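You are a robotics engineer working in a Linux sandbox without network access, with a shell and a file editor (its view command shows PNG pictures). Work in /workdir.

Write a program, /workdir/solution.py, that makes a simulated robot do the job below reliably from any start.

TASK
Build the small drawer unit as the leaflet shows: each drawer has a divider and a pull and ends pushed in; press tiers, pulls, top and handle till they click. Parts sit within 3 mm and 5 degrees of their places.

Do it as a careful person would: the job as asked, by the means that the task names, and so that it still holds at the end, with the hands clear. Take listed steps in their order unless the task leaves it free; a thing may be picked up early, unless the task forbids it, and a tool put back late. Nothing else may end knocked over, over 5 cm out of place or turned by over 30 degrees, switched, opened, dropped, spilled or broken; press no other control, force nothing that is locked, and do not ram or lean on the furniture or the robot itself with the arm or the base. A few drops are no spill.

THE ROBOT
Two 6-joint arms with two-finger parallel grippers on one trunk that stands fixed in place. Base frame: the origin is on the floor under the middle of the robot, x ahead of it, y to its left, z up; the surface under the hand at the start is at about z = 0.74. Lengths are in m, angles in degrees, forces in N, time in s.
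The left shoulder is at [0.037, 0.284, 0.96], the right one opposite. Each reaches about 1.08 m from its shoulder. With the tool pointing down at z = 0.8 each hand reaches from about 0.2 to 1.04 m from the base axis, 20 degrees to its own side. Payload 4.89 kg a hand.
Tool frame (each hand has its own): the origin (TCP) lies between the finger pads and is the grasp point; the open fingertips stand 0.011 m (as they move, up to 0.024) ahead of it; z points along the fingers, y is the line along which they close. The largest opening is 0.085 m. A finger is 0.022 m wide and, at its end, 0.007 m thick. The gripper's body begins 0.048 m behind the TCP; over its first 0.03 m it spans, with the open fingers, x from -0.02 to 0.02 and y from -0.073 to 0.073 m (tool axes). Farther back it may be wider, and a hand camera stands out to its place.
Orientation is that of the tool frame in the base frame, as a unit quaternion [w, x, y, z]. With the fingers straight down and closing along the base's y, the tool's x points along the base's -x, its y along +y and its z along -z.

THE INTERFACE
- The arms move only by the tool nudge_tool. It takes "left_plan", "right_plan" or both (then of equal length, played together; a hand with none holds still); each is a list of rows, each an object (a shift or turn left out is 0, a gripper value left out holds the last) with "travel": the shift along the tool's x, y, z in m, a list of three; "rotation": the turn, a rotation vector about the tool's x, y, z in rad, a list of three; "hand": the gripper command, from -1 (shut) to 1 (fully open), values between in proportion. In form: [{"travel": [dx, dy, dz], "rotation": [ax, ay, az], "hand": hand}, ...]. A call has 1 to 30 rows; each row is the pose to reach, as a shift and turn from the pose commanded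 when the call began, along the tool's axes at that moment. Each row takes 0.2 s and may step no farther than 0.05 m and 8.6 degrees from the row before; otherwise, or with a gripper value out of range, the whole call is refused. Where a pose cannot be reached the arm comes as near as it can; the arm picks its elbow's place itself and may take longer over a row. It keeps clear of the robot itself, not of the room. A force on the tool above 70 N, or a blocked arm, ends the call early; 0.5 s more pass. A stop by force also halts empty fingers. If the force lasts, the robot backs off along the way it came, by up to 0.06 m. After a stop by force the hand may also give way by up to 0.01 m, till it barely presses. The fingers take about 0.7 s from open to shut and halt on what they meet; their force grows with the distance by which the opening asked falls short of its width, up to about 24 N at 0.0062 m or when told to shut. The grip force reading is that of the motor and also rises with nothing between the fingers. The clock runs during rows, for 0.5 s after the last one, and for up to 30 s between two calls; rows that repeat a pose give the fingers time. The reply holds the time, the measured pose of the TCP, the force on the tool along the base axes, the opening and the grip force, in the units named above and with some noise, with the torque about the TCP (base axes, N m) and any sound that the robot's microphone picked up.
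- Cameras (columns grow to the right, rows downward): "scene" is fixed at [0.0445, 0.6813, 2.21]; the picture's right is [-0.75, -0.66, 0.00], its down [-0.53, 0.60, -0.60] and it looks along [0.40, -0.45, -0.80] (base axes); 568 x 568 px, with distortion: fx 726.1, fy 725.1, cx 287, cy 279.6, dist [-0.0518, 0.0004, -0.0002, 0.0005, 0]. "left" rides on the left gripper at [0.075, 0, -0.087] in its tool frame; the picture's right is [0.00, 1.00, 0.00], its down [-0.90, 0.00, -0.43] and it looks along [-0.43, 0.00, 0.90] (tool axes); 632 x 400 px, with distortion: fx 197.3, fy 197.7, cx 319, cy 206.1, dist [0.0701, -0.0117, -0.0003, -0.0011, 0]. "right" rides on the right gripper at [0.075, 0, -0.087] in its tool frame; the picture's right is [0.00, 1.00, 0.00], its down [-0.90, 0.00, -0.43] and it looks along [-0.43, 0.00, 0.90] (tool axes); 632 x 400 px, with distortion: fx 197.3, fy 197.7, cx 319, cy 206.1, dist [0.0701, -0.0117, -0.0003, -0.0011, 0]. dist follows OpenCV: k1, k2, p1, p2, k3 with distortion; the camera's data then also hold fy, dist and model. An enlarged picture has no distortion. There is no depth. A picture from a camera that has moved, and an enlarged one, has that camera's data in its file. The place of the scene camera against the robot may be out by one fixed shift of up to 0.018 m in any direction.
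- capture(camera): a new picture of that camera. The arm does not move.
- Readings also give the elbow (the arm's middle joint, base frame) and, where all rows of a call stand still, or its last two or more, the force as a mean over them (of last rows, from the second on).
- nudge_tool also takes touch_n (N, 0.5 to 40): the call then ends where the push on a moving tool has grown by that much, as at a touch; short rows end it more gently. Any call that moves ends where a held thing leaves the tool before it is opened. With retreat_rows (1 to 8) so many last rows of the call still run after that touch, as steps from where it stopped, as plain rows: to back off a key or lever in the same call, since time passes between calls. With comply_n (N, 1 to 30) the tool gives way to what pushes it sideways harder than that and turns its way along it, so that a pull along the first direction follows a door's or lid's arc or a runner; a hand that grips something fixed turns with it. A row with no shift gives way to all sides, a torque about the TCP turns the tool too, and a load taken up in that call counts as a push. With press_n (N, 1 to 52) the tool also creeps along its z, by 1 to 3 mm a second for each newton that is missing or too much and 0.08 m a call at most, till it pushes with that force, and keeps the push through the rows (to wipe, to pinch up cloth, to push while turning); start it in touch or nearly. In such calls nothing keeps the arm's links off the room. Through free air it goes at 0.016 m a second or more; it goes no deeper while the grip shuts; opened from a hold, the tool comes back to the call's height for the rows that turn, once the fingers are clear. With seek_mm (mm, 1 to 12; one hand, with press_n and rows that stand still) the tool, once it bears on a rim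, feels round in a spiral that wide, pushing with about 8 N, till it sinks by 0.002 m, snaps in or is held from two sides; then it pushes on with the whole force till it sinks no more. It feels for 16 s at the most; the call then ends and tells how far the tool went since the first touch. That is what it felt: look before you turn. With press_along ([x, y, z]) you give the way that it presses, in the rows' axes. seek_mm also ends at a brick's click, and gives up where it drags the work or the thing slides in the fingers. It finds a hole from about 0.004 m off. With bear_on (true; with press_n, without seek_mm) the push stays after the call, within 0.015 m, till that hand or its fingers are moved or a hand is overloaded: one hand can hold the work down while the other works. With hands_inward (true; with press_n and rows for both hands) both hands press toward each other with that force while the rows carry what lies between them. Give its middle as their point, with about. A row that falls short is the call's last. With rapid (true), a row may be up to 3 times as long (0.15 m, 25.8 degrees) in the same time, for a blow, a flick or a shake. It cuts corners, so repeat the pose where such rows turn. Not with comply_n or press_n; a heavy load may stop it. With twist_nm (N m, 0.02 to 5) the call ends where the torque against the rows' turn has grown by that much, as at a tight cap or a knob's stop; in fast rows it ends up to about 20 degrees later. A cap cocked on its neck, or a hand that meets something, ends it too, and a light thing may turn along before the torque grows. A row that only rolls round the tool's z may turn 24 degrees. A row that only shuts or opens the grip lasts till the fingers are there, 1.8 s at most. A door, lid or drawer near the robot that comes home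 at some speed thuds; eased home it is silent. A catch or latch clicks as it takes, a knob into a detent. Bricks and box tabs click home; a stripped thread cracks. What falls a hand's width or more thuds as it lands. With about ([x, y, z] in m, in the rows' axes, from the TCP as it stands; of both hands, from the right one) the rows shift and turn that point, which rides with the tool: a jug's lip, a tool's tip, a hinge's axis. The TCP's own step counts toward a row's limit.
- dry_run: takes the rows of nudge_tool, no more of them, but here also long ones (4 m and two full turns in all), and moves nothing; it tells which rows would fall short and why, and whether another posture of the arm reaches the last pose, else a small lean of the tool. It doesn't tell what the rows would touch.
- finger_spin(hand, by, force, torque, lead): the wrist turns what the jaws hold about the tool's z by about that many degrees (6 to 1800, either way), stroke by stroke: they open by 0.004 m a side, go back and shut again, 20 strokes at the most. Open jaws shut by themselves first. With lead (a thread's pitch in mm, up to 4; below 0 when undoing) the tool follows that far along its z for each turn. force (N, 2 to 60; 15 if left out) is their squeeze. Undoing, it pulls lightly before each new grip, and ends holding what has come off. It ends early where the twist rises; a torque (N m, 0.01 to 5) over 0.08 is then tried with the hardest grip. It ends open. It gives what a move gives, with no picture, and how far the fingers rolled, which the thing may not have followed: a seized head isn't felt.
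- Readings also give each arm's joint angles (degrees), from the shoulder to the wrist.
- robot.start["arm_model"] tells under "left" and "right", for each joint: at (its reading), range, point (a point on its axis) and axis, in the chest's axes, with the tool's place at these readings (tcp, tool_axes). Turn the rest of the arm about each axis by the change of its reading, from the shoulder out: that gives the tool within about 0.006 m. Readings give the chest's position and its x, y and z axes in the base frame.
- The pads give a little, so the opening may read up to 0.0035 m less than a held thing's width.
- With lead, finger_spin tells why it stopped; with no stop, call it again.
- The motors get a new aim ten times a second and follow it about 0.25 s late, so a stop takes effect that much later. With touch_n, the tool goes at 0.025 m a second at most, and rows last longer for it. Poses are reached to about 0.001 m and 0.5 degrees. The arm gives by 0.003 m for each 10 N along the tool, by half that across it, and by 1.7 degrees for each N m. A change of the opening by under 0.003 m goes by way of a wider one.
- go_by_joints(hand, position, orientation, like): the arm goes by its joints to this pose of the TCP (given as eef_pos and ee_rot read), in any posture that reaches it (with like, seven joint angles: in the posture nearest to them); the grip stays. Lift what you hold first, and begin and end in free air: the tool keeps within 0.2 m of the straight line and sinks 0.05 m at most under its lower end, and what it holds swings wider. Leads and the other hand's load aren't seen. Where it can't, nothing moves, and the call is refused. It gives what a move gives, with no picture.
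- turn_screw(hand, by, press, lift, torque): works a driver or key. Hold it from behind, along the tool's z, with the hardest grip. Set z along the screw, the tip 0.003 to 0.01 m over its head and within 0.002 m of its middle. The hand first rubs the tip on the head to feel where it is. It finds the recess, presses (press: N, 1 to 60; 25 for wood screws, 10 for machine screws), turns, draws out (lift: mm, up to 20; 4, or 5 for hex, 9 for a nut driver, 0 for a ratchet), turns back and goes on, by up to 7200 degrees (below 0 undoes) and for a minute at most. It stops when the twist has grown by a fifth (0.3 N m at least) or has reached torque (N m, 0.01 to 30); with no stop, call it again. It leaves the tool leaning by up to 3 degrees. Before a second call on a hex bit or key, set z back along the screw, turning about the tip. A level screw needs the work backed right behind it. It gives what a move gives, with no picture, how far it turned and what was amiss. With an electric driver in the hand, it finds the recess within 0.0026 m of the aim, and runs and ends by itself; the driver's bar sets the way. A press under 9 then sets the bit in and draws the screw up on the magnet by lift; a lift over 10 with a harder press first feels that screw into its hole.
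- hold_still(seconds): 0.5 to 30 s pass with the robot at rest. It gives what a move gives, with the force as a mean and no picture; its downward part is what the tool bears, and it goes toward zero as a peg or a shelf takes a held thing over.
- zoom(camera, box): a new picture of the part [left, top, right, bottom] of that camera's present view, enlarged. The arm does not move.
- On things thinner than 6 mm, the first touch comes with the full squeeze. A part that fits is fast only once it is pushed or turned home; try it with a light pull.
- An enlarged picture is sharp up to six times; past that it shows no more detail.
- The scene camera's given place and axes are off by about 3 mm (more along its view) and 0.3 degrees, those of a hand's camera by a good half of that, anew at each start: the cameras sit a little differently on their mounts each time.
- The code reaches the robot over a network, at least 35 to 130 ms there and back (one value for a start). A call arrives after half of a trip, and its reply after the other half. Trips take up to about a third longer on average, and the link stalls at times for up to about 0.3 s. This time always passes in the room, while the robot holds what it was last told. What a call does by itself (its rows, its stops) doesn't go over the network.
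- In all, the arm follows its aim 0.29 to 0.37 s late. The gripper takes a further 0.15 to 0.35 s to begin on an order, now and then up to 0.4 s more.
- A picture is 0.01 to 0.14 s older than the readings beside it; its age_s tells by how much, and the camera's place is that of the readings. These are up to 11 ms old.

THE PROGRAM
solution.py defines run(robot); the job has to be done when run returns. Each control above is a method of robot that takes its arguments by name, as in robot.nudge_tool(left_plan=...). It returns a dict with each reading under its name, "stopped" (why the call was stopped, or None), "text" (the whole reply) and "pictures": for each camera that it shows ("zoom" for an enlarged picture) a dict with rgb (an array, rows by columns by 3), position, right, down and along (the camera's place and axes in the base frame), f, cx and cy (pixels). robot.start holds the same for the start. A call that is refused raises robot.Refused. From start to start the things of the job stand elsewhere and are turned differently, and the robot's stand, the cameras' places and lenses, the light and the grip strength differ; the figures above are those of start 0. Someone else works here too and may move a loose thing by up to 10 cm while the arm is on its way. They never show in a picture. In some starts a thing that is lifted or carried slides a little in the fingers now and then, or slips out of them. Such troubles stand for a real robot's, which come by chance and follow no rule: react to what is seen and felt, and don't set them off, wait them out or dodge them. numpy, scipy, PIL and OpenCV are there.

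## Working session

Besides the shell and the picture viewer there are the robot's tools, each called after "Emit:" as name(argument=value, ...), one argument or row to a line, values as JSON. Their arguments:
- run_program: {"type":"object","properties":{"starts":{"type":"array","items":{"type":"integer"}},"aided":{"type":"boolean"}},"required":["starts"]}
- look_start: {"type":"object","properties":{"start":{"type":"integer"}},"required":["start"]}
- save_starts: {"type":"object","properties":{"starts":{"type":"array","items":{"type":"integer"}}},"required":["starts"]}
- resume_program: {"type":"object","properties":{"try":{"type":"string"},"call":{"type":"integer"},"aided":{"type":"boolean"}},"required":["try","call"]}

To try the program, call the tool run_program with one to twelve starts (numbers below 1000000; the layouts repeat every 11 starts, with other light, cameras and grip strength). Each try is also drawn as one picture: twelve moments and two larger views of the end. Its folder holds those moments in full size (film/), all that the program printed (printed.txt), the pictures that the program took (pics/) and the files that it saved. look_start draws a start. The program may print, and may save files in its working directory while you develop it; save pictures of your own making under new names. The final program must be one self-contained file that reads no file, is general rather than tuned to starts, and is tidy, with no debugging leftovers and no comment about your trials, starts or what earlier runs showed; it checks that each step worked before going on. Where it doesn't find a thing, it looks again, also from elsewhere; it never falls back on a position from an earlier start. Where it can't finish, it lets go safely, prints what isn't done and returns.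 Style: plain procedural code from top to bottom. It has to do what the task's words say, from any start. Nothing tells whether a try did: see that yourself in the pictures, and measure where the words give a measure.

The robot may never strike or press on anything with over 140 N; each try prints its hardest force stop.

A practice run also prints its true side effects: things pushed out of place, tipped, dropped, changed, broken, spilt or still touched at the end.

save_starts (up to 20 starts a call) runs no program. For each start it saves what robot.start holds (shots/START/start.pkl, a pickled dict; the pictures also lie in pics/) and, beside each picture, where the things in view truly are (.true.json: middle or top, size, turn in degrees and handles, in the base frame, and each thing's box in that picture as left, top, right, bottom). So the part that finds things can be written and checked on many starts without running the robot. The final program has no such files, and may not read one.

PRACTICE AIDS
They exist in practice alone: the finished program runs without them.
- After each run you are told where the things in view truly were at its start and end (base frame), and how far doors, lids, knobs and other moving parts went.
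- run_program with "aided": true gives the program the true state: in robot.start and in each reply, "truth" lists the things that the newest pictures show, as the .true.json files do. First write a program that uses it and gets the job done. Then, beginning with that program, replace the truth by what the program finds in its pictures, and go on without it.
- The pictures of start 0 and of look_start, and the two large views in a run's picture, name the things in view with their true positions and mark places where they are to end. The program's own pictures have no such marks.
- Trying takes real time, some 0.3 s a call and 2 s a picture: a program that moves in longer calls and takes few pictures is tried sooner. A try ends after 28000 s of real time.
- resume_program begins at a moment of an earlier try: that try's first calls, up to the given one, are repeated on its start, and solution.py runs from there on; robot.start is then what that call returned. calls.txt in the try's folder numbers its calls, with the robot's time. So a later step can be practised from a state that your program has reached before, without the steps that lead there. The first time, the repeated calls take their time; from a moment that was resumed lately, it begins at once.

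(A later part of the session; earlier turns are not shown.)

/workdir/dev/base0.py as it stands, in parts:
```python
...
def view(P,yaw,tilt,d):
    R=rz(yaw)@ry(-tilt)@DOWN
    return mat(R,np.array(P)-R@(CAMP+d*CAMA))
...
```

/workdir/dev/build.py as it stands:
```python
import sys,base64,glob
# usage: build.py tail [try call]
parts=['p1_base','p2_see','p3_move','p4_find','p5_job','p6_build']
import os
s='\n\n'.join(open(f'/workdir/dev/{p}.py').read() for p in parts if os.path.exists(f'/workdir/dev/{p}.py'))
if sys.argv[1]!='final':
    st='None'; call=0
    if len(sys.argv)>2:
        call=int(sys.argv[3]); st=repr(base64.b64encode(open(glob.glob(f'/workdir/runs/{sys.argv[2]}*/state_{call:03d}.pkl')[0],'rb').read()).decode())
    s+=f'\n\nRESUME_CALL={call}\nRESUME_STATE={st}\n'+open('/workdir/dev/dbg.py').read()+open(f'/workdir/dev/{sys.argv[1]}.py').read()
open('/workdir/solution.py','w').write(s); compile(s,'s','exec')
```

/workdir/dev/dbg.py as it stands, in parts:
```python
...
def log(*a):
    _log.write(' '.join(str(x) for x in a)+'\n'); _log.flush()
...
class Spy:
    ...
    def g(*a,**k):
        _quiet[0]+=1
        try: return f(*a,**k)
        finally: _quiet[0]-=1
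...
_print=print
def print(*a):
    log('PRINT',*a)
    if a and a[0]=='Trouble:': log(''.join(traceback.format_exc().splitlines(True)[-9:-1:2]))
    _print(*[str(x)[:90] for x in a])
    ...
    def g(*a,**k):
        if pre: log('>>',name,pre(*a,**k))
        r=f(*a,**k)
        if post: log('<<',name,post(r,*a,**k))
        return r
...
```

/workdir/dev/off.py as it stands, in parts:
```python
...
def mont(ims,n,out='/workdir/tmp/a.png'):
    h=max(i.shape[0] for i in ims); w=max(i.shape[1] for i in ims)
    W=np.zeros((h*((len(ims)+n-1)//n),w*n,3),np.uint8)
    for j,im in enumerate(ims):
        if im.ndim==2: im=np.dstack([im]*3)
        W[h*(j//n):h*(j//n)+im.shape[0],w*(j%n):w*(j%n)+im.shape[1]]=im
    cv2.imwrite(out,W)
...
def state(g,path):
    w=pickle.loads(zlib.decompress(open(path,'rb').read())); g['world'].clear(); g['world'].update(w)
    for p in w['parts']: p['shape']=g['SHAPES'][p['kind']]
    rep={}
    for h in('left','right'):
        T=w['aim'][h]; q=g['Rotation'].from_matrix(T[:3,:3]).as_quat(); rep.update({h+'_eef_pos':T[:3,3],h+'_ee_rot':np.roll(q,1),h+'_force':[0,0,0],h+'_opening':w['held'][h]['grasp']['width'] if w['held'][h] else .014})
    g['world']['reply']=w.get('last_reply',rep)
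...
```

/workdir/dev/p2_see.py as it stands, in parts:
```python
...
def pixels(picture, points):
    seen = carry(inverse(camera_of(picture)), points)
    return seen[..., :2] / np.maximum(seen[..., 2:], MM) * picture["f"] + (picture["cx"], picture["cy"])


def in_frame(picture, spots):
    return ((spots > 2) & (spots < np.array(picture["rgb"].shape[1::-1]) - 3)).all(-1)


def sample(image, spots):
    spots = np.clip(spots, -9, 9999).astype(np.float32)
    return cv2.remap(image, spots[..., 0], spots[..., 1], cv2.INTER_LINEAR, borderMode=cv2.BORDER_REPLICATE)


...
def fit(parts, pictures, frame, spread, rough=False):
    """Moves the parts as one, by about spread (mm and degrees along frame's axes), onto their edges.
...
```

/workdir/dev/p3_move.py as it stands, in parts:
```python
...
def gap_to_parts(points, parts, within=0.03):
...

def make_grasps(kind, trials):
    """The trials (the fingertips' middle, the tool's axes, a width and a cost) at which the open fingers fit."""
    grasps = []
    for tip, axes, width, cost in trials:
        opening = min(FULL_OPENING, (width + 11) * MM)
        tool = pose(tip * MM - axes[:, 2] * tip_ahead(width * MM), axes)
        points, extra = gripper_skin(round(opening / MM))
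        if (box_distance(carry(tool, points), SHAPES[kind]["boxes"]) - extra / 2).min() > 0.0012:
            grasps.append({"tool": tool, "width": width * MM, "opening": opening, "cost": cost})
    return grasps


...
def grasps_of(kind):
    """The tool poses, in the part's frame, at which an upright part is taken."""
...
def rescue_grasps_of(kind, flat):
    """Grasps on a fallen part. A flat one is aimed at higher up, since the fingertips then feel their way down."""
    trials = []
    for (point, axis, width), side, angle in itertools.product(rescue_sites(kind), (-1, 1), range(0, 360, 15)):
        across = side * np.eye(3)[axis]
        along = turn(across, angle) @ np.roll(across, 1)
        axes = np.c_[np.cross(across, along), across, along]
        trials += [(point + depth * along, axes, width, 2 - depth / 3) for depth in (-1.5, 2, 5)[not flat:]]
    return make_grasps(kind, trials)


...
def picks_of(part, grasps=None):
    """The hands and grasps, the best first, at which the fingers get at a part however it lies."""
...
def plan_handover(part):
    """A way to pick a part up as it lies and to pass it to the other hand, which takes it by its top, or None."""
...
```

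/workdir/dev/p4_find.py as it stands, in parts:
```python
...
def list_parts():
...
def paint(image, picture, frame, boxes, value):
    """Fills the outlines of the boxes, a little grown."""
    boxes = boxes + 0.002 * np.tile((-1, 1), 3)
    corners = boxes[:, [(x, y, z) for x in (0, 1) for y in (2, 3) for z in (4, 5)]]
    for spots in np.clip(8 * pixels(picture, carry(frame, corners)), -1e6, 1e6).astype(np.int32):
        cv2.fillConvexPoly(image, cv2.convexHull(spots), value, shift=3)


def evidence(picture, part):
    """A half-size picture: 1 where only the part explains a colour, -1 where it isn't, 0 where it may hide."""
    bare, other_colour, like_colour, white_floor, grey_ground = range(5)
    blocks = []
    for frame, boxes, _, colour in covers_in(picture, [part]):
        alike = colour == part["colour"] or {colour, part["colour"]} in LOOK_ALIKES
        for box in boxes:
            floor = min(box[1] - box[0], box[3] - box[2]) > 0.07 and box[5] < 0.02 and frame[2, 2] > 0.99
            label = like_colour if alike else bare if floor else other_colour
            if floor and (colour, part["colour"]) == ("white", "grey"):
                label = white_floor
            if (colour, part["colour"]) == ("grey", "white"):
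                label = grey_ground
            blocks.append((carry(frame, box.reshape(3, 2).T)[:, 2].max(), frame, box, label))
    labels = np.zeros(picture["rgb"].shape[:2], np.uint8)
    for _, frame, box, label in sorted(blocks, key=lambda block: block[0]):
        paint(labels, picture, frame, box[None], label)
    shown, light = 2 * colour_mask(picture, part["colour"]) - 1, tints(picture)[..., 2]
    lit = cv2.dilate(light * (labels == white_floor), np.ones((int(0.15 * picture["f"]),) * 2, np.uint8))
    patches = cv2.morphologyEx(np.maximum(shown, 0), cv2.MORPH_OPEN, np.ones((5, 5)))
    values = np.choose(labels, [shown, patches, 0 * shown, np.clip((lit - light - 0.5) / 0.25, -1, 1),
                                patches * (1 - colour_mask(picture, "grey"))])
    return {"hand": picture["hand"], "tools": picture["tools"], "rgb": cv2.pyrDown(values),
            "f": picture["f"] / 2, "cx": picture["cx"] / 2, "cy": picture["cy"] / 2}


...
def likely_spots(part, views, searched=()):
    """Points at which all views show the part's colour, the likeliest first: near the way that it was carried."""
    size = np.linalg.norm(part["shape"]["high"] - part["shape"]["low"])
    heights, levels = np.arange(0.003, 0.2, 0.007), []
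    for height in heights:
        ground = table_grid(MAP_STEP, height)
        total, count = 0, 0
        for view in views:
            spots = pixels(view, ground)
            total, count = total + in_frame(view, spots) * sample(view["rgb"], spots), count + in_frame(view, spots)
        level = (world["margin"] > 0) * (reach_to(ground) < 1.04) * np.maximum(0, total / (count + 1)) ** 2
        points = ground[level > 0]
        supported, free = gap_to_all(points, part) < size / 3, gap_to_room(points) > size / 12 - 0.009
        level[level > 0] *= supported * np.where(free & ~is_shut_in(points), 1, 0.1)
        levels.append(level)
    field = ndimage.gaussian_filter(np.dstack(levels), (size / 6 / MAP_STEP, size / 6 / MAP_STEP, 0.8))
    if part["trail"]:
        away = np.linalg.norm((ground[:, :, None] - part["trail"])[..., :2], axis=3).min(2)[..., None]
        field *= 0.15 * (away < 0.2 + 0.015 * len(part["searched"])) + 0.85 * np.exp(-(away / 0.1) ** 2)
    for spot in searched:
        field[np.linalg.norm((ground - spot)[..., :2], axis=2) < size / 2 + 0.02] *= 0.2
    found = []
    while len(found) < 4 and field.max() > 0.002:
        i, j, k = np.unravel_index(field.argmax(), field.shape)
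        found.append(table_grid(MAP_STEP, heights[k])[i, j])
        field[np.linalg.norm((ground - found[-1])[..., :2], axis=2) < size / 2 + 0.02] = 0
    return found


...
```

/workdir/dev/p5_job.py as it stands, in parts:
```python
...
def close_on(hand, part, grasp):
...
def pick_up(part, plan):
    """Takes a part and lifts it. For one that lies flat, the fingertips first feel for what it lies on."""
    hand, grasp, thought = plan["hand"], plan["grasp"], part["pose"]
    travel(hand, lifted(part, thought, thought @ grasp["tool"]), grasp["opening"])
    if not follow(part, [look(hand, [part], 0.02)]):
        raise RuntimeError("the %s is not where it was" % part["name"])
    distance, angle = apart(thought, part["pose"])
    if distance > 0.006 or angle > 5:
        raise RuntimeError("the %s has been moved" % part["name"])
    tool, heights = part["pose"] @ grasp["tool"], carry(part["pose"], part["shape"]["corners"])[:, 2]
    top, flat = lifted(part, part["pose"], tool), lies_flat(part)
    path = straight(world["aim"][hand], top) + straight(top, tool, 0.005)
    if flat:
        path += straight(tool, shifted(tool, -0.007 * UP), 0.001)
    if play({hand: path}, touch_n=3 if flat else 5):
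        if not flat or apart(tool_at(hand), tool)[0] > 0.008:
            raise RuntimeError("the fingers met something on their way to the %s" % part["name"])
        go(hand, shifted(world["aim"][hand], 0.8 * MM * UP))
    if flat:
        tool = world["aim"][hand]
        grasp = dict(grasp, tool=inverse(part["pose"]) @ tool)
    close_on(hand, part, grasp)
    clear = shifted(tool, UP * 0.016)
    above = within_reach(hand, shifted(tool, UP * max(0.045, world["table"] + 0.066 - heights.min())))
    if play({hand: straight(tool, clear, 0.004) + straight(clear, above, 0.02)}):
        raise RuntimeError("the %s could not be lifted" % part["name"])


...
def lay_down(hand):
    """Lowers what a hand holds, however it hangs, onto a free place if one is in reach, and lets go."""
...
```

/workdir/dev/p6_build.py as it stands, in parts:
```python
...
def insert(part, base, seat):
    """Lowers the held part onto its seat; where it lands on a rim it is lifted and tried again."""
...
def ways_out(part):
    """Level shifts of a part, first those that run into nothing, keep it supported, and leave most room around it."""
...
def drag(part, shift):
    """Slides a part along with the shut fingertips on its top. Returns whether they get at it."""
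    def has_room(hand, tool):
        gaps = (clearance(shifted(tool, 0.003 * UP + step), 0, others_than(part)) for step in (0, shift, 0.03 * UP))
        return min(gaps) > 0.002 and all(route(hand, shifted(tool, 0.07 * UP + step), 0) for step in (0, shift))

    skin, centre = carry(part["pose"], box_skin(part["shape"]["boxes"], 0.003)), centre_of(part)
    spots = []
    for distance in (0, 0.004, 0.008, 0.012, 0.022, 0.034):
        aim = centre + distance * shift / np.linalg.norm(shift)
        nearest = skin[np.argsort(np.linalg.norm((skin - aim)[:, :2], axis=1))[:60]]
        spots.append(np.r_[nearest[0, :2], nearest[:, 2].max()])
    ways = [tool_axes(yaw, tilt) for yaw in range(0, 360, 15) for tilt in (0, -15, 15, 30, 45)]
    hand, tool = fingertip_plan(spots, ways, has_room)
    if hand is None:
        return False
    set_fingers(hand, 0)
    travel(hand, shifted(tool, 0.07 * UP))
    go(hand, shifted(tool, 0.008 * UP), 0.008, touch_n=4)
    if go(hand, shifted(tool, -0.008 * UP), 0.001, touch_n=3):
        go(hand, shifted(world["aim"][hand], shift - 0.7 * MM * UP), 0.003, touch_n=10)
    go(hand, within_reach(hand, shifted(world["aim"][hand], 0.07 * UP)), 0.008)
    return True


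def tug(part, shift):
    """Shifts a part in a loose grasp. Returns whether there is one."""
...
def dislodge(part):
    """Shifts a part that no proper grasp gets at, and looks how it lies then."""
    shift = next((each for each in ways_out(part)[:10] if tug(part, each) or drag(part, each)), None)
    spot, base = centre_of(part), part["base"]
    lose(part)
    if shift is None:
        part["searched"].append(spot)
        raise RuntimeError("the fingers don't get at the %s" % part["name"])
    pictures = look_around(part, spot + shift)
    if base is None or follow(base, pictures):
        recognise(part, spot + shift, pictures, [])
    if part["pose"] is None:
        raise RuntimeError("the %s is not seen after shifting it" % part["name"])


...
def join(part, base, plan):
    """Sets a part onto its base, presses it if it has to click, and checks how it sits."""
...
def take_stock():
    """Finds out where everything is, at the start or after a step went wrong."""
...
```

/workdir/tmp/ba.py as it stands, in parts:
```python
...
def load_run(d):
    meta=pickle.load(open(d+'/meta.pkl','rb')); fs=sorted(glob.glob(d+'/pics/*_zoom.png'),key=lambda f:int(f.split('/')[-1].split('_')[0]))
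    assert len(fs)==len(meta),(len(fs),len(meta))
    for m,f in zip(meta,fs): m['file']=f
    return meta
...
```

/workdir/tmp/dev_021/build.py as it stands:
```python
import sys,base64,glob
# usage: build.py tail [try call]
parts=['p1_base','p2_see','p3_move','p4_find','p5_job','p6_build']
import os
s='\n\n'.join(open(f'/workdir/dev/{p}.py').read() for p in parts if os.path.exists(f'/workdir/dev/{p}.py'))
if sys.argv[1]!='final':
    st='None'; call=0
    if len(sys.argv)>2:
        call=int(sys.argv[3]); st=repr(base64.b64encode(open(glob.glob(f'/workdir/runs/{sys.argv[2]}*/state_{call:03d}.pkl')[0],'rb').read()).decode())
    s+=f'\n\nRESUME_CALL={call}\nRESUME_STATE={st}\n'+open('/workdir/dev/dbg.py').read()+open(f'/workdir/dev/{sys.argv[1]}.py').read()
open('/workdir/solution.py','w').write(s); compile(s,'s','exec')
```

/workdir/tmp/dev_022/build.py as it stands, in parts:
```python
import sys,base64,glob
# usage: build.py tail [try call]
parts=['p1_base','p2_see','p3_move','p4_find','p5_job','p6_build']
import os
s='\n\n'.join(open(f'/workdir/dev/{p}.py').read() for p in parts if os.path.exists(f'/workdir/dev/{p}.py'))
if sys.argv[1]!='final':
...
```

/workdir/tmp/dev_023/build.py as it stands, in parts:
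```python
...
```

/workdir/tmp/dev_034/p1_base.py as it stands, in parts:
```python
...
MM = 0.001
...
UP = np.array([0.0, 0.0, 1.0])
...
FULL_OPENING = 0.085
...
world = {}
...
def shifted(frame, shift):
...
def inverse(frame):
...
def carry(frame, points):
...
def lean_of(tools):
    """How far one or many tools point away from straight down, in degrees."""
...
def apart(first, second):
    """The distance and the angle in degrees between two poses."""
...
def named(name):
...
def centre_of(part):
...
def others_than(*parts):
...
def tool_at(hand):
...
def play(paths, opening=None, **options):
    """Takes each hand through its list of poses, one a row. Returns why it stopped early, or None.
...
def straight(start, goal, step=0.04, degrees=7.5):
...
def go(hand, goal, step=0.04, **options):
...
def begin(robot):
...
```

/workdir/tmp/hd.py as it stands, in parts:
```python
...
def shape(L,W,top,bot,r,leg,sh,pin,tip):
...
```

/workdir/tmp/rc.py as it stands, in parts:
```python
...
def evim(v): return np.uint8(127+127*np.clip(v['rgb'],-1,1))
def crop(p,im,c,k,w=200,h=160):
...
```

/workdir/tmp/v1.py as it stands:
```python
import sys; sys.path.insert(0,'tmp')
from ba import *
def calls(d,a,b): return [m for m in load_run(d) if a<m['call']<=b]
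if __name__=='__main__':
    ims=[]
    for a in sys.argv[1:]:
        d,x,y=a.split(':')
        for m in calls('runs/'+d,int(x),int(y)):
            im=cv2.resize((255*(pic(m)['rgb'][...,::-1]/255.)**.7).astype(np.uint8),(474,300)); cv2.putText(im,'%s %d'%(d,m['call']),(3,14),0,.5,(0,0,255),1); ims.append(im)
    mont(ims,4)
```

```bash
cd /workdir && cat > tmp/ed.py <<'E'
import sys; sys.path.insert(0,'dev'); from sub import *
sub('p3_move.py','''def make_grasps(kind, trials):
    """The trials (the fingertips' middle, the tool's axes, a width and a cost) at which the open fingers fit."""
    grasps = []
    for tip, axes, width, cost in trials:
        opening = min(FULL_OPENING, (width + 11) * MM)
''','''def make_grasps(kind, trials, slacks=((11, 0),)):
    """The trials (the fingertips' middle, the tool's axes, a width and a cost) at which the open fingers fit.

    Each slack is by how many mm the fingers open beyond the width, and what that costs.
    """
    grasps = []
    for (tip, axes, width, cost), (slack, extra_cost) in itertools.product(trials, slacks):
        opening = min(FULL_OPENING, (width + slack) * MM)
''')
sub('p3_move.py','''"opening": opening, "cost": cost})''','''"opening": opening, "cost": cost + extra_cost})''')
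sub('p3_move.py','''for depth in (-1.5, 2, 5)[not flat:]]
    return make_grasps(kind, trials)''','''for depth in (-1.5, 2, 5)[not flat:]]
    return make_grasps(kind, trials, ((11, 0), (5, 6)))''')
sub('p5_job.py','''        if not flat or apart(tool_at(hand), tool)[0] > 0.008:
            raise RuntimeError("the fingers met something on their way to the %s" % part["name"])
        go(hand, shifted(world["aim"][hand], 0.8 * MM * UP))
    if flat:
        tool = world["aim"][hand]
        grasp = dict(grasp, tool=inverse(part["pose"]) @ tool)
    close_on(hand, part, grasp)
''','''        if apart(tool_at(hand), tool)[0] > (0.008 if flat else 0.0025):
            raise RuntimeError("the fingers met something on their way to the %s" % part["name"])
        go(hand, shifted(world["aim"][hand], 0.8 * MM * UP))
    tool = world["aim"][hand]
    close_on(hand, part, dict(grasp, tool=inverse(part["pose"]) @ tool))
''')
E
python tmp/ed.py; sed -n '/^def listen/,/^def set_fingers/p' dev/p1_base.py; cat > tmp/t35.py <<'E'
import sys; sys.path.insert(0,'tmp')
from rc import *
d='runs/037_start50'
L=open(d+'/log.txt').read().split('\n')
for i,l in enumerate(L):
    if l.startswith('>> advance handle') and L[i-1].startswith('== state'):
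        f=d+'/state_%03d.pkl'%int(L[i-1].split()[2]); state(g,f); part=named('handle')
        if part['pose'] is None or not part['astray']: continue
        t=time.time(); p=plan_handover(part)
        print(f[-7:],centre_of(part).round(3),p and (p['hand'],p['grasp']['width'],p['grasp']['opening'],round(lean_of(part['pose']@p['grasp']['tool'])),p['second']['width']),[(round(lean_of(part['pose']@gr['tool'])),round(gr['width']*1e3,1)) for h,gr in itertools.islice(picks_of(part),3)],round(time.time()-t,1),flush=True)
E
python tmp/t35.py
```

```text
def listen(reply):
    """Counts the joints that have clicked, less those that have popped open again."""
    sounds = reply["text"].partition("heard:")[2].partition("\n")[0]
    world["pops"] += sounds.count("pop")
    world["clicks"] += sounds.count("snap") + sounds.count("click") - sounds.count("pop")


def note(reply):
    world["reply"] = reply
    for hand, part in world["held"].items():
        if part is not None:
            part["pose"] = tool_at(hand) @ part["grip"]
    listen(reply)


def play(paths, opening=None, **options):
    """Takes each hand through its list of poses, one a row. Returns why it stopped early, or None.

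    Rows count from the commanded pose, which is not reported: it is kept as the
    hand's aim and drawn toward the readings by as much as it is in doubt.
    """
    count = max(len(path) for path in paths.values())
    count += count > 1 and not options
    paths = {hand: list(path) + [path[-1]] * (count - len(path)) for hand, path in paths.items()}
    done = 0
    while done < count:
        size = 1
        while size < min(30, count - done) and all(
                apart(world["aim"][hand], path[done + size])[1] < 170 for hand, path in paths.items()):
            size += 1
        plans = {}
        for hand, path in paths.items():
            steps = [unscrew(inverse(world["aim"][hand]) @ tool) for tool in path[done:done + size]]
            plans[hand + "_plan"] = [{"travel": step[:3].tolist(), "rotation": step[3:].tolist()} for step in steps]
            if opening is not None:
                plans[hand + "_plan"][0]["hand"] = float(2 * opening / FULL_OPENING - 1)
        note(world["robot"].nudge_tool(**plans, **options))
        stopped = world["reply"]["stopped"]
        astray = [hand for hand, path in paths.items()
                  if not follow_aim(hand, [world["aim"][hand]] + path[done:done + size], stopped, options)]
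        if stopped or astray:
            return stopped or "the arm fell short"
        done += size
    return None


def follow_aim(hand, path, stopped, options):
    """Updates a hand's aim after a call. Returns whether the aim is still known."""
    tool = tool_at(hand)
    aim = path[-1]
    if stopped and "lies on the row's line" in stopped:
        dense = [between(a, b, share) for a, b in zip(path, path[1:]) for share in np.linspace(0, 1, 9)]
        aim = min(dense, key=lambda point: np.linalg.norm(point[:3, 3] - tool[:3, 3]))
        stopped = None
    distance, angle = apart(aim, tool)
    loaded = np.linalg.norm(force_on(hand)) > 2.5
    if stopped or distance > (0.03 if loaded else 0.007) or angle > 3:
        world["aim"][hand], world["doubt"][hand] = tool, (2 * MM) ** 2
        return False
    if apart(path[0], aim)[0] > MM and not loaded and not (options and world["reply"]["stopped"]):
        last_step = max(apart(a, b)[0] for a, b in zip(path[-3:], path[-3:][1:]))
        doubt = world["doubt"][hand] + (0.15 * MM + 0.002 * apart(path[0], aim)[0]) ** 2
        trust = doubt / (doubt + (0.55 * MM + 0.05 * last_step) ** 2)
        aim, world["doubt"][hand] = between(aim, tool, trust), (1 - trust) * doubt
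    world["aim"][hand] = aim
    return True


def straight(start, goal, step=0.04, degrees=7.5):
    distance, angle = apart(start, goal)
    count = int(max(np.ceil(distance / step), np.ceil(angle / degrees), 1))
    return [between(start, goal, (k + 1) / count) for k in range(count)]


def go(hand, goal, step=0.04, **options):
    return play({hand: straight(world["aim"][hand], goal, step)}, **options)


def set_fingers(hand, opening):
565.pkl [0.717 0.045 0.882] ('left', 0.011, 0.016, 1, 0.0106) [(1, 11.0), (1, 11.0), (1, 11.0)] 5.4
579.pkl [0.716 0.044 0.882] ('left', 0.011, 0.016, 16, 0.0106) [(16, 11.0), (16, 11.0), (16, 11.0)] 2.9
593.pkl [0.715 0.043 0.882] None [] 2.5
607.pkl [0.714 0.041 0.882] None [] 2.5
644.pkl [0.71  0.043 0.882] None [] 2.7
658.pkl [0.71  0.042 0.882] None [] 6.0
672.pkl [0.713 0.039 0.882] None [] 2.9
686.pkl [0.713 0.035 0.882] None [] 2.8
700.pkl [0.71  0.03  0.882] None [] 2.7
714.pkl [0.71  0.04  0.882] None [] 3.5
728.pkl [0.711 0.037 0.882] None [] 2.8
742.pkl [0.714 0.041 0.882] None [] 2.7
756.pkl [0.714 0.036 0.882] None [] 3.3
```

```bash
cd /workdir && for r in 50 51 53; do grep -n "could not give way" -B5 -A7 runs/037_start$r/log.txt | grep -v "File\|~~~\|r=f(" | cut -c1-210 | head -14; echo ----; done; grep -n "could not be lifted" -B6 runs/037_start53/log.txt | cut -c1-200;  grep -n "met something above" -B9 runs/037_start48/log.txt | cut -c1-200
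```

```text
624-#392 t760.3 l[11] [874.1, 201.5, 783.6] F[0.1, 0.5, -0.4] o13.8 {'touch_n': 5}  
625-#393 t761.7 l[1] [874.2, 201.9, 783.4] F[-0.5, 0.0, 0.0] o2.8   
626-#394 t764.0 l[8] [874.2, 200.6, 844.1] F[0.6, -0.1, 0.2] o2.8   
627-#395 t766.9 l[11] [754.2, 37.5, 932.2] F[-0.8, -0.9, -0.4] o2.8   
628-#396 t769.9 l[15] [630.5, 325.2, 1033.3] F[-0.4, -0.1, -0.3] o0.1  STOP:stopped in row 12 (left hand): the held thing left the tool; the commanded pose is now the measured one heard: thud
629:PRINT Trouble: the left hand could not give way
632-    try: return _tr(*a,**k)
634-
635-== state 396 recover real 1117
636->> take_stock None
----
423-  fit60 divider 3 ['l'] e0.80 c0.94 [186] [0.1, -0.1, 0.0, 0.0, 0.0, -0.03]
424-#249 t490.3 l[11] [933.9, 218.1, 783.7] F[-0.1, -0.4, -0.3] o14.1 {'touch_n': 5}  
425-#250 t491.7 l[1] [933.9, 218.1, 783.6] F[0.1, 0.1, -0.1] o2.7   
426-#251 t494.1 l[8] [933.8, 219.1, 844.0] F[-0.3, 0.0, -0.3] o0.2   
427-#252 t494.9 r[16] [893.4, 18.7, 849.8] F[1.0, 0.1, -0.8] o35.2  STOP:stopped in row 1 (left hand): the held thing left the tool; the commanded pose is now the measured one 
428:PRINT Trouble: the right hand could not give way
431-    try: return _tr(*a,**k)
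433-
434-== state 252 recover real 784
435->> take_stock None
--
964-#583 t1235.8 l[12] [684.5, -3.4, 989.5] F[0.5, -0.6, -0.1] o41.2   
965-#584 t1238.8 r[11] [771.2, -165.4, 1010.0] F[-1.0, 0.0, -0.1] o0.0   heard: thud
966-== state 584 divider real 1614
----
601-  fit91 pull 2 ['r'] e0.74 c0.94 [409] [-0.3, 0.2, 0.2, 0.0, 0.0, 0.02]
602-#370 t765.1 r[14] [977.4, -386.3, 768.4] F[-0.2, 0.1, -0.6] o35.0 {'touch_n': 5}  
603-#371 t766.4 r[1] [977.4, -386.1, 768.4] F[0.0, -0.0, 0.2] o23.7   
604-#372 t768.7 r[8] [977.6, -385.5, 835.0] F[0.2, 0.2, 0.3] o0.1   
605-#373 t769.6 l[11] [775.1, 99.9, 1018.7] F[1.2, -0.1, -0.7] o0.3  STOP:stopped in row 1 (right hand): the held thing left the tool; the commanded pose is now the measured one 
606:PRINT Trouble: the left hand could not give way
609-    try: return _tr(*a,**k)
611-
612-== state 373 recover real 1091
613->> take_stock None
----
320->> pick_up ('purple tier', 'left', 'tilt', 0, 'w', 3.0, [0.0, 64.0, 42.0], 0.6)
321-#192 t401.0 l[11] [649.7, 235.8, 833.8] F[-0.8, 0.7, -0.3] o14.1   
322-  fit40 purple tier ['l'] e0.81 c0.79 [552] [0.0, -0.1, -0.0, 0.0, 0.0, -0.02]
323-#194 t404.1 l[11] [650.5, 235.7, 781.5] F[-0.1, -1.9, 0.4] o14.1 {'touch_n': 5}  
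324-#195 t405.5 l[1] [650.5, 235.8, 781.5] F[0.1, 0.2, -0.2] o2.7   
325-#196 t408.4 l[9] [649.8, 235.6, 847.8] F[0.5, -0.9, -0.5] o0.0  STOP:stopped in row 9 (left hand): the held thing left the tool; the commanded pose is now the measured one 
326:PRINT Trouble: the purple tier could not be lifted
--
713->> pick_up ('top tray', 'left', 'tilt', 0, 'w', 3.0, [0.0, 64.0, 29.0], 0.3)
714-#438 t895.0 l[22] [836.6, 104.7, 832.5] F[0.0, -1.5, -0.1] o14.2   
715-  fit111 top tray ['l'] e0.81 c0.96 [697] [-0.2, 0.2, 0.3, 0.0, 0.0, -0.02]
716-#440 t898.7 l[14] [835.8, 105.7, 769.5] F[0.9, 0.3, 0.3] o14.2 {'touch_n': 5}  
717-#441 t900.0 l[1] [835.8, 105.7, 769.6] F[-0.2, 0.1, 0.1] o2.7   
718-#442 t902.2 l[9] [836.0, 105.4, 809.8] F[-0.9, -0.1, -0.8] o0.0  STOP:stopped in row 9 (left hand): the held thing left the tool; the commanded pose is now the measured one 
719:PRINT Trouble: the top tray could not be lifted
69-<< refit_in_hand [-0.1, 0.1, 0.4, 0.36, 0.13, 0.02]
70-#41 t86.2 r[1] [743.9, -76.2, 844.7] F[0.2, -0.3, -0.7] o2.8   
71-<< guide [-1.4, -0.3, 1.1, -0.25, -0.02, 0.1]
72-#42 t87.8 r[17] [744.9, -77.4, 831.7] F[-0.2, -0.4, -1.5] o2.8 {'touch_n': 3} STOP:stopped in row 5 (right hand): the force on the tool changed by as much as was asked; the commanded pose now l 
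73-<< guide [-0.2, 0.7, 54.1, -0.25, -0.02, 0.1]
74-#43 t89.0 r[28] [744.5, -78.4, 831.8] F[-0.2, 1.1, 0.2] o2.8 {'touch_n': 3} STOP:stopped in row 3 (right hand): the force on the tool changed by as much as was asked; the commanded pose now l 
75-<< guide [0.8, 0.2, 54.2, -0.24, -0.02, 0.21]
76-  fit6 grey tier ['r'] e0.71 c0.92 [316] [-0.0, 0.1, 0.2, 0.32, 0.35, 0.01]
77-<< refit_in_hand [-0.2, 0.2, 0.5, 0.32, 0.48, 0.01]
78:PRINT Trouble: the grey tier met something above the table
```

```bash
cd /workdir && cat > tmp/ed.py <<'E'
import sys; sys.path.insert(0,'dev'); from sub import *
sub('p6_build.py','''        go(hand, shifted(world["aim"][hand], shift - 0.7 * MM * UP), 0.003, touch_n=10)
''','''        pressed = shifted(world["aim"][hand], -MM * UP)
        play({hand: [pressed] + straight(pressed, shifted(pressed, shift), 0.003)}, touch_n=10)
''')
sub('p6_build.py','''    """Shifts a part that no proper grasp gets at, and looks how it lies then."""
    shift = next((each for each in ways_out(part)[:10] if tug(part, each) or drag(part, each)), None)
''','''    """Shifts a part that no proper grasp gets at, best to where one will, and looks how it lies then."""
    def stays_stuck(shift):
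        return not any(picks_of(dict(part, pose=shifted(part["pose"], shift))))

    shifts = sorted(ways_out(part)[:16], key=stays_stuck)
    shift = next((each for each in shifts if tug(part, each) or drag(part, each)), None)
''')
E
python tmp/ed.py; cat > tmp/t36.py <<'E'
import sys; sys.path.insert(0,'tmp')
from rc import *
F=[]
for d in sorted(glob.glob('runs/03[3-7]_*')):
    try: L=open(d+'/log.txt').read().split('\n')
    except OSError: continue
    for i,l in enumerate(L):
        if l.startswith('>> advance') and L[i-1].startswith('== state') and L[i+1].startswith('>> tug'):
            F.append((d+'/state_%03d.pkl'%int(L[i-1].split()[2]),eval(L[i+1][7:])[0]))
F=[f for i,f in enumerate(F) if not ('037_start50' in f[0] or '036_start62' in f[0]) or i%3==0]
for f,n in F[::-1][int(sys.argv[1])::2]:
    state(g,f); part=named(n); t=time.time(); W=ways_out(part)[:16]
    ok=[any(picks_of(dict(part,pose=shifted(part['pose'],s)))) for s in W]
    skin = carry(part["pose"], part["shape"]["skin"]) + 0.002 * UP
    dep=lambda s:round(1000*max(-gap_to_parts(skin + share * s, others_than(part), 0.0).min() for share in np.linspace(0.2, 1, 9)),1)
    print(f[5:],n,part['base'] and part['base']['name'],'now',any(picks_of(part)),''.join('.x'[o] for o in ok),(W[0]*1000).round()[:2],[(list(map(int,(s*1000)[:2])),float(dep(s))) for s,o in zip(W,ok) if o][:2],round(time.time()-t),flush=True)
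E
(timeout 280 python tmp/t36.py 0 > tmp/o0.txt 2>&1 & timeout 280 python tmp/t36.py 1 > tmp/o1.txt 2>&1; wait); cat tmp/o0.txt tmp/o1.txt | cut -c1-190
```

```text
037_start51/state_734.pkl handle None now False xxxxx...x.x.x... [ 23. -39.] [([22, -38], -0.0), ([0, -45], -0.0)] 29
037_start51/state_704.pkl handle None now False x.x.xx...x...... [ 23. -39.] [([22, -38], -0.0), ([0, -45], -0.0)] 24
037_start51/state_304.pkl divider 1 None now False xxxxxxx..xxxxxxx [-39.  22.] [([-38, 22], -0.0), ([-45, 0], -0.0)] 4
037_start51/state_275.pkl divider 1 None now False xxxx.xxx...x.x.. [-45.   0.] [([-45, 0], 0.7), ([-38, 22], 0.7)] 6
037_start50/state_714.pkl handle top tray now False x....xxxx.x....x [4. 7.] [([4, 6], -0.0), ([-3, 6], -0.0)] 22
037_start50/state_607.pkl handle top tray now False ...x.xxxxxxxx.xx [-4. -7.] [([6, 3], -0.0), ([-6, 3], -0.0)] 13
037_start46/state_328.pkl pull 3 None now False xxxxxxxxxxxxxxxx [ -0. -45.] [([0, -45], -0.0), ([-22, -38], -0.0)] 6
037_start43/state_256.pkl pull 1 None now False xxxxxxx....x..x. [-39.  22.] [([-38, 22], 0.3), ([-22, 38], -0.0)] 3
036_start62/state_388.pkl divider 3 None now False xxxxxxxxxxxxxxxx [-39.  22.] [([-38, 22], -0.0), ([-45, 0], -0.0)] 4
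036_start61/state_212.pkl divider 3 drawer 1 now False xxxxxxxx.xxx...x [0. 8.] [([0, 8], -0.0), ([13, 7], -0.0)] 33
037_start51/state_719.pkl handle None now False xxxx....x....... [ 23. -39.] [([22, -38], -0.0), ([38, -22], -0.0)] 25
037_start51/state_690.pkl handle None now False xx..xx.......... [ 23. -39.] [([22, -38], -0.0), ([38, -22], -0.0)] 29
037_start51/state_289.pkl divider 1 None now False xxxxxxxxx..xxx.x [-45.   0.] [([-45, 0], 1.0), ([-38, 22], 1.0)] 6
037_start50/state_756.pkl handle top tray now False x..x....xx.xxxxx [0. 8.] [([0, 8], -0.0), ([0, -8], -0.0)] 18
037_start50/state_672.pkl handle top tray now False xx..x...xxxxxx.x [-4.  7.] [([-3, 6], -0.0), ([0, 8], 0.0)] 17
037_start50/state_565.pkl handle top tray now True .x..xxx..xxxxxxx [-4. -7.] [([8, 0], -0.0), ([-8, 0], -0.0)] 16
037_start43/state_564.pkl handle None now False xx.xx...x.xxx.x. [ 0. 45.] [([0, 45], -0.0), ([22, 38], -0.0)] 15
036_start62/state_513.pkl handle None now False xxx............. [ 0. 45.] [([0, 45], -0.0), ([22, 38], -0.0)] 25
036_start61/state_226.pkl divider 3 drawer 1 now True xxxxxxxxxxxx.... [4. 7.] [([4, 6], -0.0), ([-3, 6], -0.0)] 27
036_start61/state_176.pkl divider 3 drawer 1 now False xxxxx.xx....x... [-8. 14.] [([-7, 13], -0.0), ([0, 16], -0.0)] 47
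```

```bash
cd /workdir && sed -n 945,968p runs/037_start51/log.txt | cut -c1-170; grep "<< survey" runs/037_start48/log.txt | head -2 | cut -c1-200; grep "set_down" runs/037_start48/log.txt | head -4;  n=$(grep -n "DROP handle" runs/037_start42/log.txt | cut -d: -f1); tail -n +$n runs/037_start42/log.txt | grep -E "^(>> recognise|<< hunt|<< recognise \()" | cut -c1-150
```

```text
<< hunt ([849.2, 292.2, 740.6], 'up', [-0.0, -1.0, 0.0], 'yaw', 149, 'TRUE', [([849.0, 292.0, 741.0], -31.0, 90)])
== state 568 divider real 1583
>> advance divider
>> hand_over ('divider 3', 'left', [730.5, -82.5, 901.4, -17.3, 44.09, -125.48], [-30.0, -25.0, 15.0, -90.0, -0.0, 0.0], [6.3, 0.0, 39.7, -0.0, -165.0, -0.0])
>> pick_up ('divider 3', 'left', 'tilt', 0, 'w', 30.0, [-30.0, -25.0, 15.0], 0.0)
#569 t1203.5 l[22] [873.2, 275.9, 830.5] F[-0.1, -0.3, 0.0] o41.6   
  fit122 divider 3 ['l'] e0.96 c0.69 [216] [0.5, 0.3, 0.2, 0.0, 0.0, 0.03]
#571 t1208.5 l[21] [875.1, 276.5, 762.3] F[0.0, -0.3, 0.4] o41.6 {'touch_n': 3} STOP:stopped in row 21 (left hand): the force on the tool changed by as much as was asked;
#572 t1209.5 l[1] [875.2, 275.6, 763.4] F[0.4, -0.7, 0.7] o41.6   
#573 t1210.9 l[1] [874.7, 275.5, 763.7] F[-0.0, 0.1, 0.4] o30.1   
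#574 t1213.5 l[9] [876.3, 277.0, 828.9] F[-0.9, 0.1, -0.6] o30.1   
#575 t1218.4 l[20] [744.9, -55.3, 929.7] F[-0.4, -0.5, -1.0] o30.1   
#576 t1223.6 r[22] [782.9, -194.1, 1044.8] F[-0.1, -0.1, -0.1] o14.1   
#577 t1225.4 r[5] [761.9, -147.8, 984.5] F[0.6, 0.5, -0.2] o14.1   
  fit123 divider 3 ['l', 'r'] e0.65 c0.93 [153, 158] [1.0, -0.0, 0.5, -0.03, 0.26, -0.12]
<< refit_in_hand [1.0, -0.0, 0.5, -0.03, 0.26, -0.12]
#580 t1229.9 r[15] [745.6, -104.5, 934.6] F[0.3, -0.3, 1.0] o14.1 {'touch_n': 4}  
#581 t1231.3 r[1] [745.6, -104.4, 934.6] F[0.2, -0.0, -0.2] o2.8   
#582 t1232.7 l[1] [745.2, -55.1, 929.5] F[0.1, 0.0, 0.1] o41.2   
#583 t1235.8 l[12] [684.5, -3.4, 989.5] F[0.5, -0.6, -0.1] o41.2   
#584 t1238.8 r[11] [771.2, -165.4, 1010.0] F[-1.0, 0.0, -0.1] o0.0   heard: thud
== state 584 divider real 1614
>> advance divider
#585 t1239.8 l[13] [685.1, -3.1, 989.5] F[0.7, 0.0, -0.5] o41.2  STOP:stopped in row 1 (right hand): the held thing left the tool; the commanded pose is now the measured 
<< survey [('grey tier', [915.0, -143.0, 740.0, -105]), ('yellow tier', [692.0, -76.0, 740.0, 39]), ('purple tier', [697.0, 131.0, 740.0, -22]), ('top tray', [895.0, 28.0, 740.0, 173]), ('drawer 1', [
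<< survey [('grey tier', [771.0, -371.0, 974.0, -90]), ('yellow tier', [720.0, 285.0, 739.0, 90]), ('purple tier', [683.0, 53.0, 739.0, -21]), ('top tray', [895.0, 28.0, 739.0, 173]), ('drawer 1', [91
>> set_down ('yellow tier', [720.0, 285.0, 739.1, 0.0, 0.0, 90.0])
>> set_down ('grey tier', [740.0, -30.0, 739.1, 0.0, 0.0, -90.0])
    set_down(grey, plan)
  File "solution.py", line 1685, in set_down
>> recognise ([635.0, -45.0, 876.0], [])
>> recognise ([695.0, -110.0, 862.0], [])
>> recognise ([600.0, -100.0, 757.0], [])
>> recognise ([600.0, 10.0, 757.0], [])
<< hunt None
>> recognise ([1075.0, 445.0, 820.0], [])
>> recognise ([850.0, 190.0, 743.0], [])
>> recognise ([600.0, -205.0, 757.0], [])
>> recognise ([600.0, -270.0, 757.0], [])
<< hunt None
>> recognise ([820.0, 495.0, 799.0], [])
>> recognise ([760.0, -105.0, 743.0], [])
>> recognise ([695.0, -30.0, 904.0], [])
>> recognise ([775.0, 450.0, 890.0], [])
<< hunt None
>> recognise ([600.0, 75.0, 757.0], [])
>> recognise ([725.0, 540.0, 855.0], [])
>> recognise ([910.0, 205.0, 743.0], [])
>> recognise ([1005.0, 485.0, 904.0], [])
<< hunt None
>> recognise ([600.0, 535.0, 757.0], [])
>> recognise ([695.0, -110.0, 855.0], [])
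>> recognise ([700.0, 70.0, 743.0], [([697.0, 41.0, 746.0], 113.0, 90)])
<< recognise ([696.5, 41.1, 746.4], 'up', [0.0, -1.0, 0.01], None)
<< hunt ([696.5, 41.1, 746.4], 'up', [0.0, -1.0, 0.01], 'yaw', -67, 'TRUE', [([697.0, 41.0, 746.0], 113.0, 90)])
```

```bash
cd /workdir && cat > tmp/t37.py <<'E'
import sys; sys.path.insert(0,'tmp')
from rc import *
d='runs/037_start42'
c=int(next(l for l in open(d+'/log.txt') if 'hunt handle real' in l).split()[2])
state(g,d+'/state_%03d.pkl'%c); part=named('handle'); M=load_run(d); far=[pic(m) for m in M if m['call']<=c][-8:]
T=np.array([.697,.041,.746]); ims=[]
print(np.round(part['trail'][0],3),np.round(part['trail'][-1],3))
for p in far:
    if in_frame(p,pixels(p,T)):
        v=evidence(p,part); ims+=[crop(p,p['rgb'][...,::-1],T,1,130,100),crop(p,cv2.resize(evim(v),None,fx=2,fy=2),T,1,130,100)]
mont(ims,4)
E
python tmp/t37.py; n=$(grep -n "DROP handle" runs/037_start51/log.txt | cut -d: -f1); tail -n +$n runs/037_start51/log.txt | grep -E "^(>> recognise|<< drag True|<< tug True)|touch_n': (3|10)" | cut -c1-130 | head -20
```

```text
[0.922 0.238 0.776] [ 0.734 -0.049  0.932]
>> recognise ([845.0, -30.0, 741.0], [([834.0, -14.0, 746.0], 91.0, 90)])
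#694 t1482.8 r[17] [851.9, -43.9, 778.1] F[0.1, -0.6, 0.6] o0.0 {'touch_n': 3} STOP:stopped in row 5 (right hand): the force on th
#695 t1486.8 r[16] [874.2, -82.8, 777.6] F[-0.7, 0.3, -0.1] o0.0 {'touch_n': 10}  
<< drag True
>> recognise ([856.0, -53.0, 745.0], [([836.0, -17.0, 746.0], 90.0, 90)])
#709 t1531.3 r[17] [854.2, -34.3, 778.1] F[0.5, -0.2, 0.3] o0.0 {'touch_n': 3} STOP:stopped in row 5 (right hand): the force on th
#710 t1535.3 r[16] [876.8, -73.0, 776.7] F[0.8, -0.8, 0.2] o0.0 {'touch_n': 10}  
<< drag True
>> recognise ([860.0, -55.0, 745.0], [([841.0, -25.0, 746.0], 90.0, 90)])
#724 t1581.3 r[16] [858.3, -33.7, 778.2] F[-0.1, -0.2, 0.2] o0.0 {'touch_n': 3} STOP:stopped in row 4 (right hand): the force on t
#725 t1585.3 r[16] [880.4, -72.7, 777.1] F[0.4, -0.6, 0.0] o0.0 {'touch_n': 10}  
<< drag True
>> recognise ([864.0, -63.0, 745.0], [([843.0, -31.0, 746.0], 90.0, 90)])
#739 t1630.6 r[17] [860.3, -40.7, 778.2] F[0.4, 0.1, 1.4] o0.0 {'touch_n': 3} STOP:stopped in row 5 (right hand): the force on the
#740 t1634.6 r[16] [861.2, -84.6, 777.9] F[0.3, -0.2, 2.4] o0.0 {'touch_n': 10}  
<< drag True
>> recognise ([844.0, -76.0, 745.0], [([844.0, -74.0, 746.0], 90.0, 90)])
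#770 t1704.2 l[4] [748.3, 22.4, 934.3] F[-1.2, 0.6, 0.2] o12.1 {'touch_n': 3} STOP:stopped in row 4 (left hand): the force on the 
```

View /workdir/tmp/a.png

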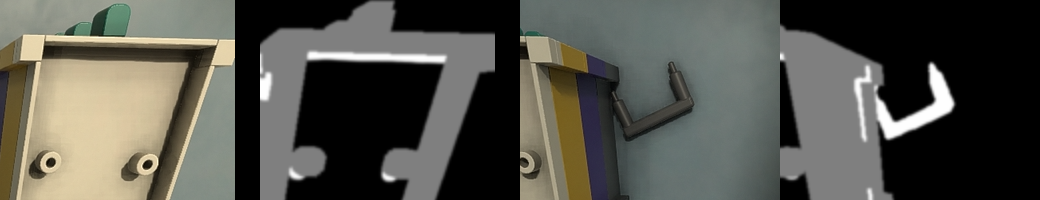

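```bash
cd /workdir && cp dev/p4_find.py tmp/p4_before.py && cat > tmp/ed.py <<'E'
import sys; sys.path.insert(0,'dev'); from sub import *
sub('p4_find.py','''    """A half-size picture: 1 where only the part explains a colour, -1 where it isn't, 0 where it may hide."""
''','''    """A half-size picture: 1 where only the part explains a colour, -1 where it isn't, 0 where it may hide.

    With it go the heights of other parts' floors, below which it tells nothing.
    """
''')
sub('p4_find.py','''[:, 2].max(), frame, box, label))
    labels = np.zeros(picture["rgb"].shape[:2], np.uint8)
    for _, frame, box, label in sorted(blocks, key=lambda block: block[0]):
        paint(labels, picture, frame, box[None], label)
''','''[:, 2].max(), frame, box, label, floor))
    labels, floors = np.zeros(picture["rgb"].shape[:2], np.uint8), np.zeros(picture["rgb"].shape[:2], np.float32)
    for top, frame, box, label, floor in sorted(blocks, key=lambda block: block[0]):
        paint(labels, picture, frame, box[None], label)
        if floor:
            paint(floors, picture, frame, box[None], top)
''')
sub('p4_find.py','''"rgb": cv2.pyrDown(values),
''','''"rgb": cv2.pyrDown(values), "floors": floors[::2, ::2],
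''')
sub('p4_find.py','''            total, count = total + in_frame(view, spots) * sample(view["rgb"], spots), count + in_frame(view, spots)
''','''            inside, above = in_frame(view, spots), ground[..., 2] > sample(view["floors"], spots) - 0.005
            total, count = total + inside * above * sample(view["rgb"], spots), count + inside
''')
E
python tmp/ed.py; cat > tmp/t38.py <<'E'
import sys; sys.path.insert(0,'tmp')
from rc import *
shut=g['is_shut_in']; C=[]
for d in sorted(glob.glob('runs/03[67]_*')):
    L=open(d+'/log.txt').read().split('\n'); done=set()
    for i,l in enumerate(L):
        m=re.match(r'== state (\d+) hunt (.*) real',l)
        if m and m[2] not in done and m[2].split()[0] in('handle','divider','pull'):
            done.add(m[2]); cur=None
            for x in L[i:]:
                if x.startswith('>> hunt'): cur=x[8:]
                if x.startswith('<< hunt (') and cur==m[2]: C.append((d,int(m[1]),m[2],np.array(eval(x[8:])[0])/1000)); break
for d,c,n,T in C[int(sys.argv[1])::2]:
    state(g,d+'/state_%03d.pkl'%c); part=named(n); M=load_run(d); far=[pic(m) for m in [m for m in M if m['call']<=c and abs(m['f']/M[0]['f']-1)<.06][-8:]]
    V=[evidence(p,part) for p in far]; R=[]
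    for fl,sh in((0,0),(1,0),(1,1)):
        g['is_shut_in']=shut if sh else lambda p:np.zeros(len(p),bool)
        S=likely_spots(part,[dict(v,floors=v['floors']*fl) for v in V])
        R.append(next(((k,round(1000*(s-T)[2])) for k,s in enumerate(S) if np.linalg.norm((s-T)[:2])<.045),None))
    print(d[5:],c,n,R,flush=True)
E
(timeout 280 python tmp/t38.py 0 > tmp/o0.txt 2>&1 & timeout 280 python tmp/t38.py 1 > tmp/o1.txt 2>&1; wait); cat tmp/o0.txt tmp/o1.txt | wc -l; cat tmp/o0.txt tmp/o1.txt | grep -v -E "\[\(0, -?[0-9]\), \(0, -?[0-9]\), \(0, -?[0-9]\)\]" | cut -c1-190
```

```text
64
036_start54 133 divider 3 [(1, -4), (1, -4), (0, -4)]
036_start57 384 divider 1 [(0, -32), (0, -32), (0, -25)]
036_start58 414 divider 1 [(0, -18), (0, -11), (0, -11)]
036_start61 418 handle [(0, -29), (0, -8), (0, -8)]
036_start64 133 divider 3 [(0, -15), (0, -8), (0, -8)]
037_start42 401 handle [None, (2, -4), (2, -4)]
037_start44 206 pull 1 [(0, -10), (0, -10), (0, -3)]
037_start45 430 handle [(0, -11), (0, -4), (0, -4)]
037_start49 335 handle [(1, -5), (0, -5), (0, -5)]
037_start42 172 divider 3 [(0, -14), (0, -7), (0, -7)]
037_start47 272 divider 1 [None, None, (3, -13)]
037_start50 557 handle [(0, -69), (0, 1), (0, 1)]
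037_start52 120 divider 1 [(0, -35), (0, -35), (0, -21)]
037_start53 156 divider 3 [(0, -22), (0, -22), (0, -8)]
```

```bash
cd /workdir && cat > tmp/ed.py <<'E'
import sys; sys.path.insert(0,'dev'); from sub import *
sub('p6_build.py','''        pressed = shifted(world["aim"][hand], -MM * UP)
        play({hand: [pressed] + straight(pressed, shifted(pressed, shift), 0.003)}, touch_n=10)
''','''        start = world["aim"][hand]
        play({hand: [start] * 3 + straight(start, shifted(start, shift), 0.003)},
             press_n=3, press_along=(-start[2, :3]).tolist(), touch_n=12)
''')
E
python tmp/ed.py; cat > dev/e9.py <<'E'
CAP[0]=3000
def run(robot):
    robot=Spy(robot)
    try:
        begin(robot); list_parts(); take_stock()
        h=named('handle'); hand,grasp=next(picks_of(h,grasps_of('handle')))
        pick_up(h,dict(hand=hand,grasp=grasp)); lay_down(hand); take_stock()
        _play=globals()['play']
        def play2(paths,opening=None,**o):
            r=_play(paths,opening,**o)
            if 'press_n' in o:
                hd=list(paths)[0]; log('TEXT',world['reply']['text'][:900].replace('\n',' | '),r,(1000*(world['aim'][hd]-tool_at(hd))[:3,3]).round(1))
            return r
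        globals()['play']=play2
        for n in ('handle','pull 1'):
            try: dislodge(named(n))
            except RuntimeError as e: log('PRINT',e)
    except Exception: log(traceback.format_exc()); _print('CRASH')
E
python dev/build.py e9
```

```text
(no output)
```

```bash
cd /workdir && sed -i 's/^        globals()\[.play.\]=play2/        globals()["play"]=play2; globals()["tug"]=lambda *a:False/' dev/e9.py && python dev/build.py e9 && tail -8 solution.py
```

```text
            if 'press_n' in o:
                hd=list(paths)[0]; log('TEXT',world['reply']['text'][:900].replace('\n',' | '),r,(1000*(world['aim'][hd]-tool_at(hd))[:3,3]).round(1))
            return r
        globals()["play"]=play2; globals()["tug"]=lambda *a:False
        for n in ('handle','pull 1'):
            try: dislodge(named(n))
            except RuntimeError as e: log('PRINT',e)
    except Exception: log(traceback.format_exc()); _print('CRASH')
```

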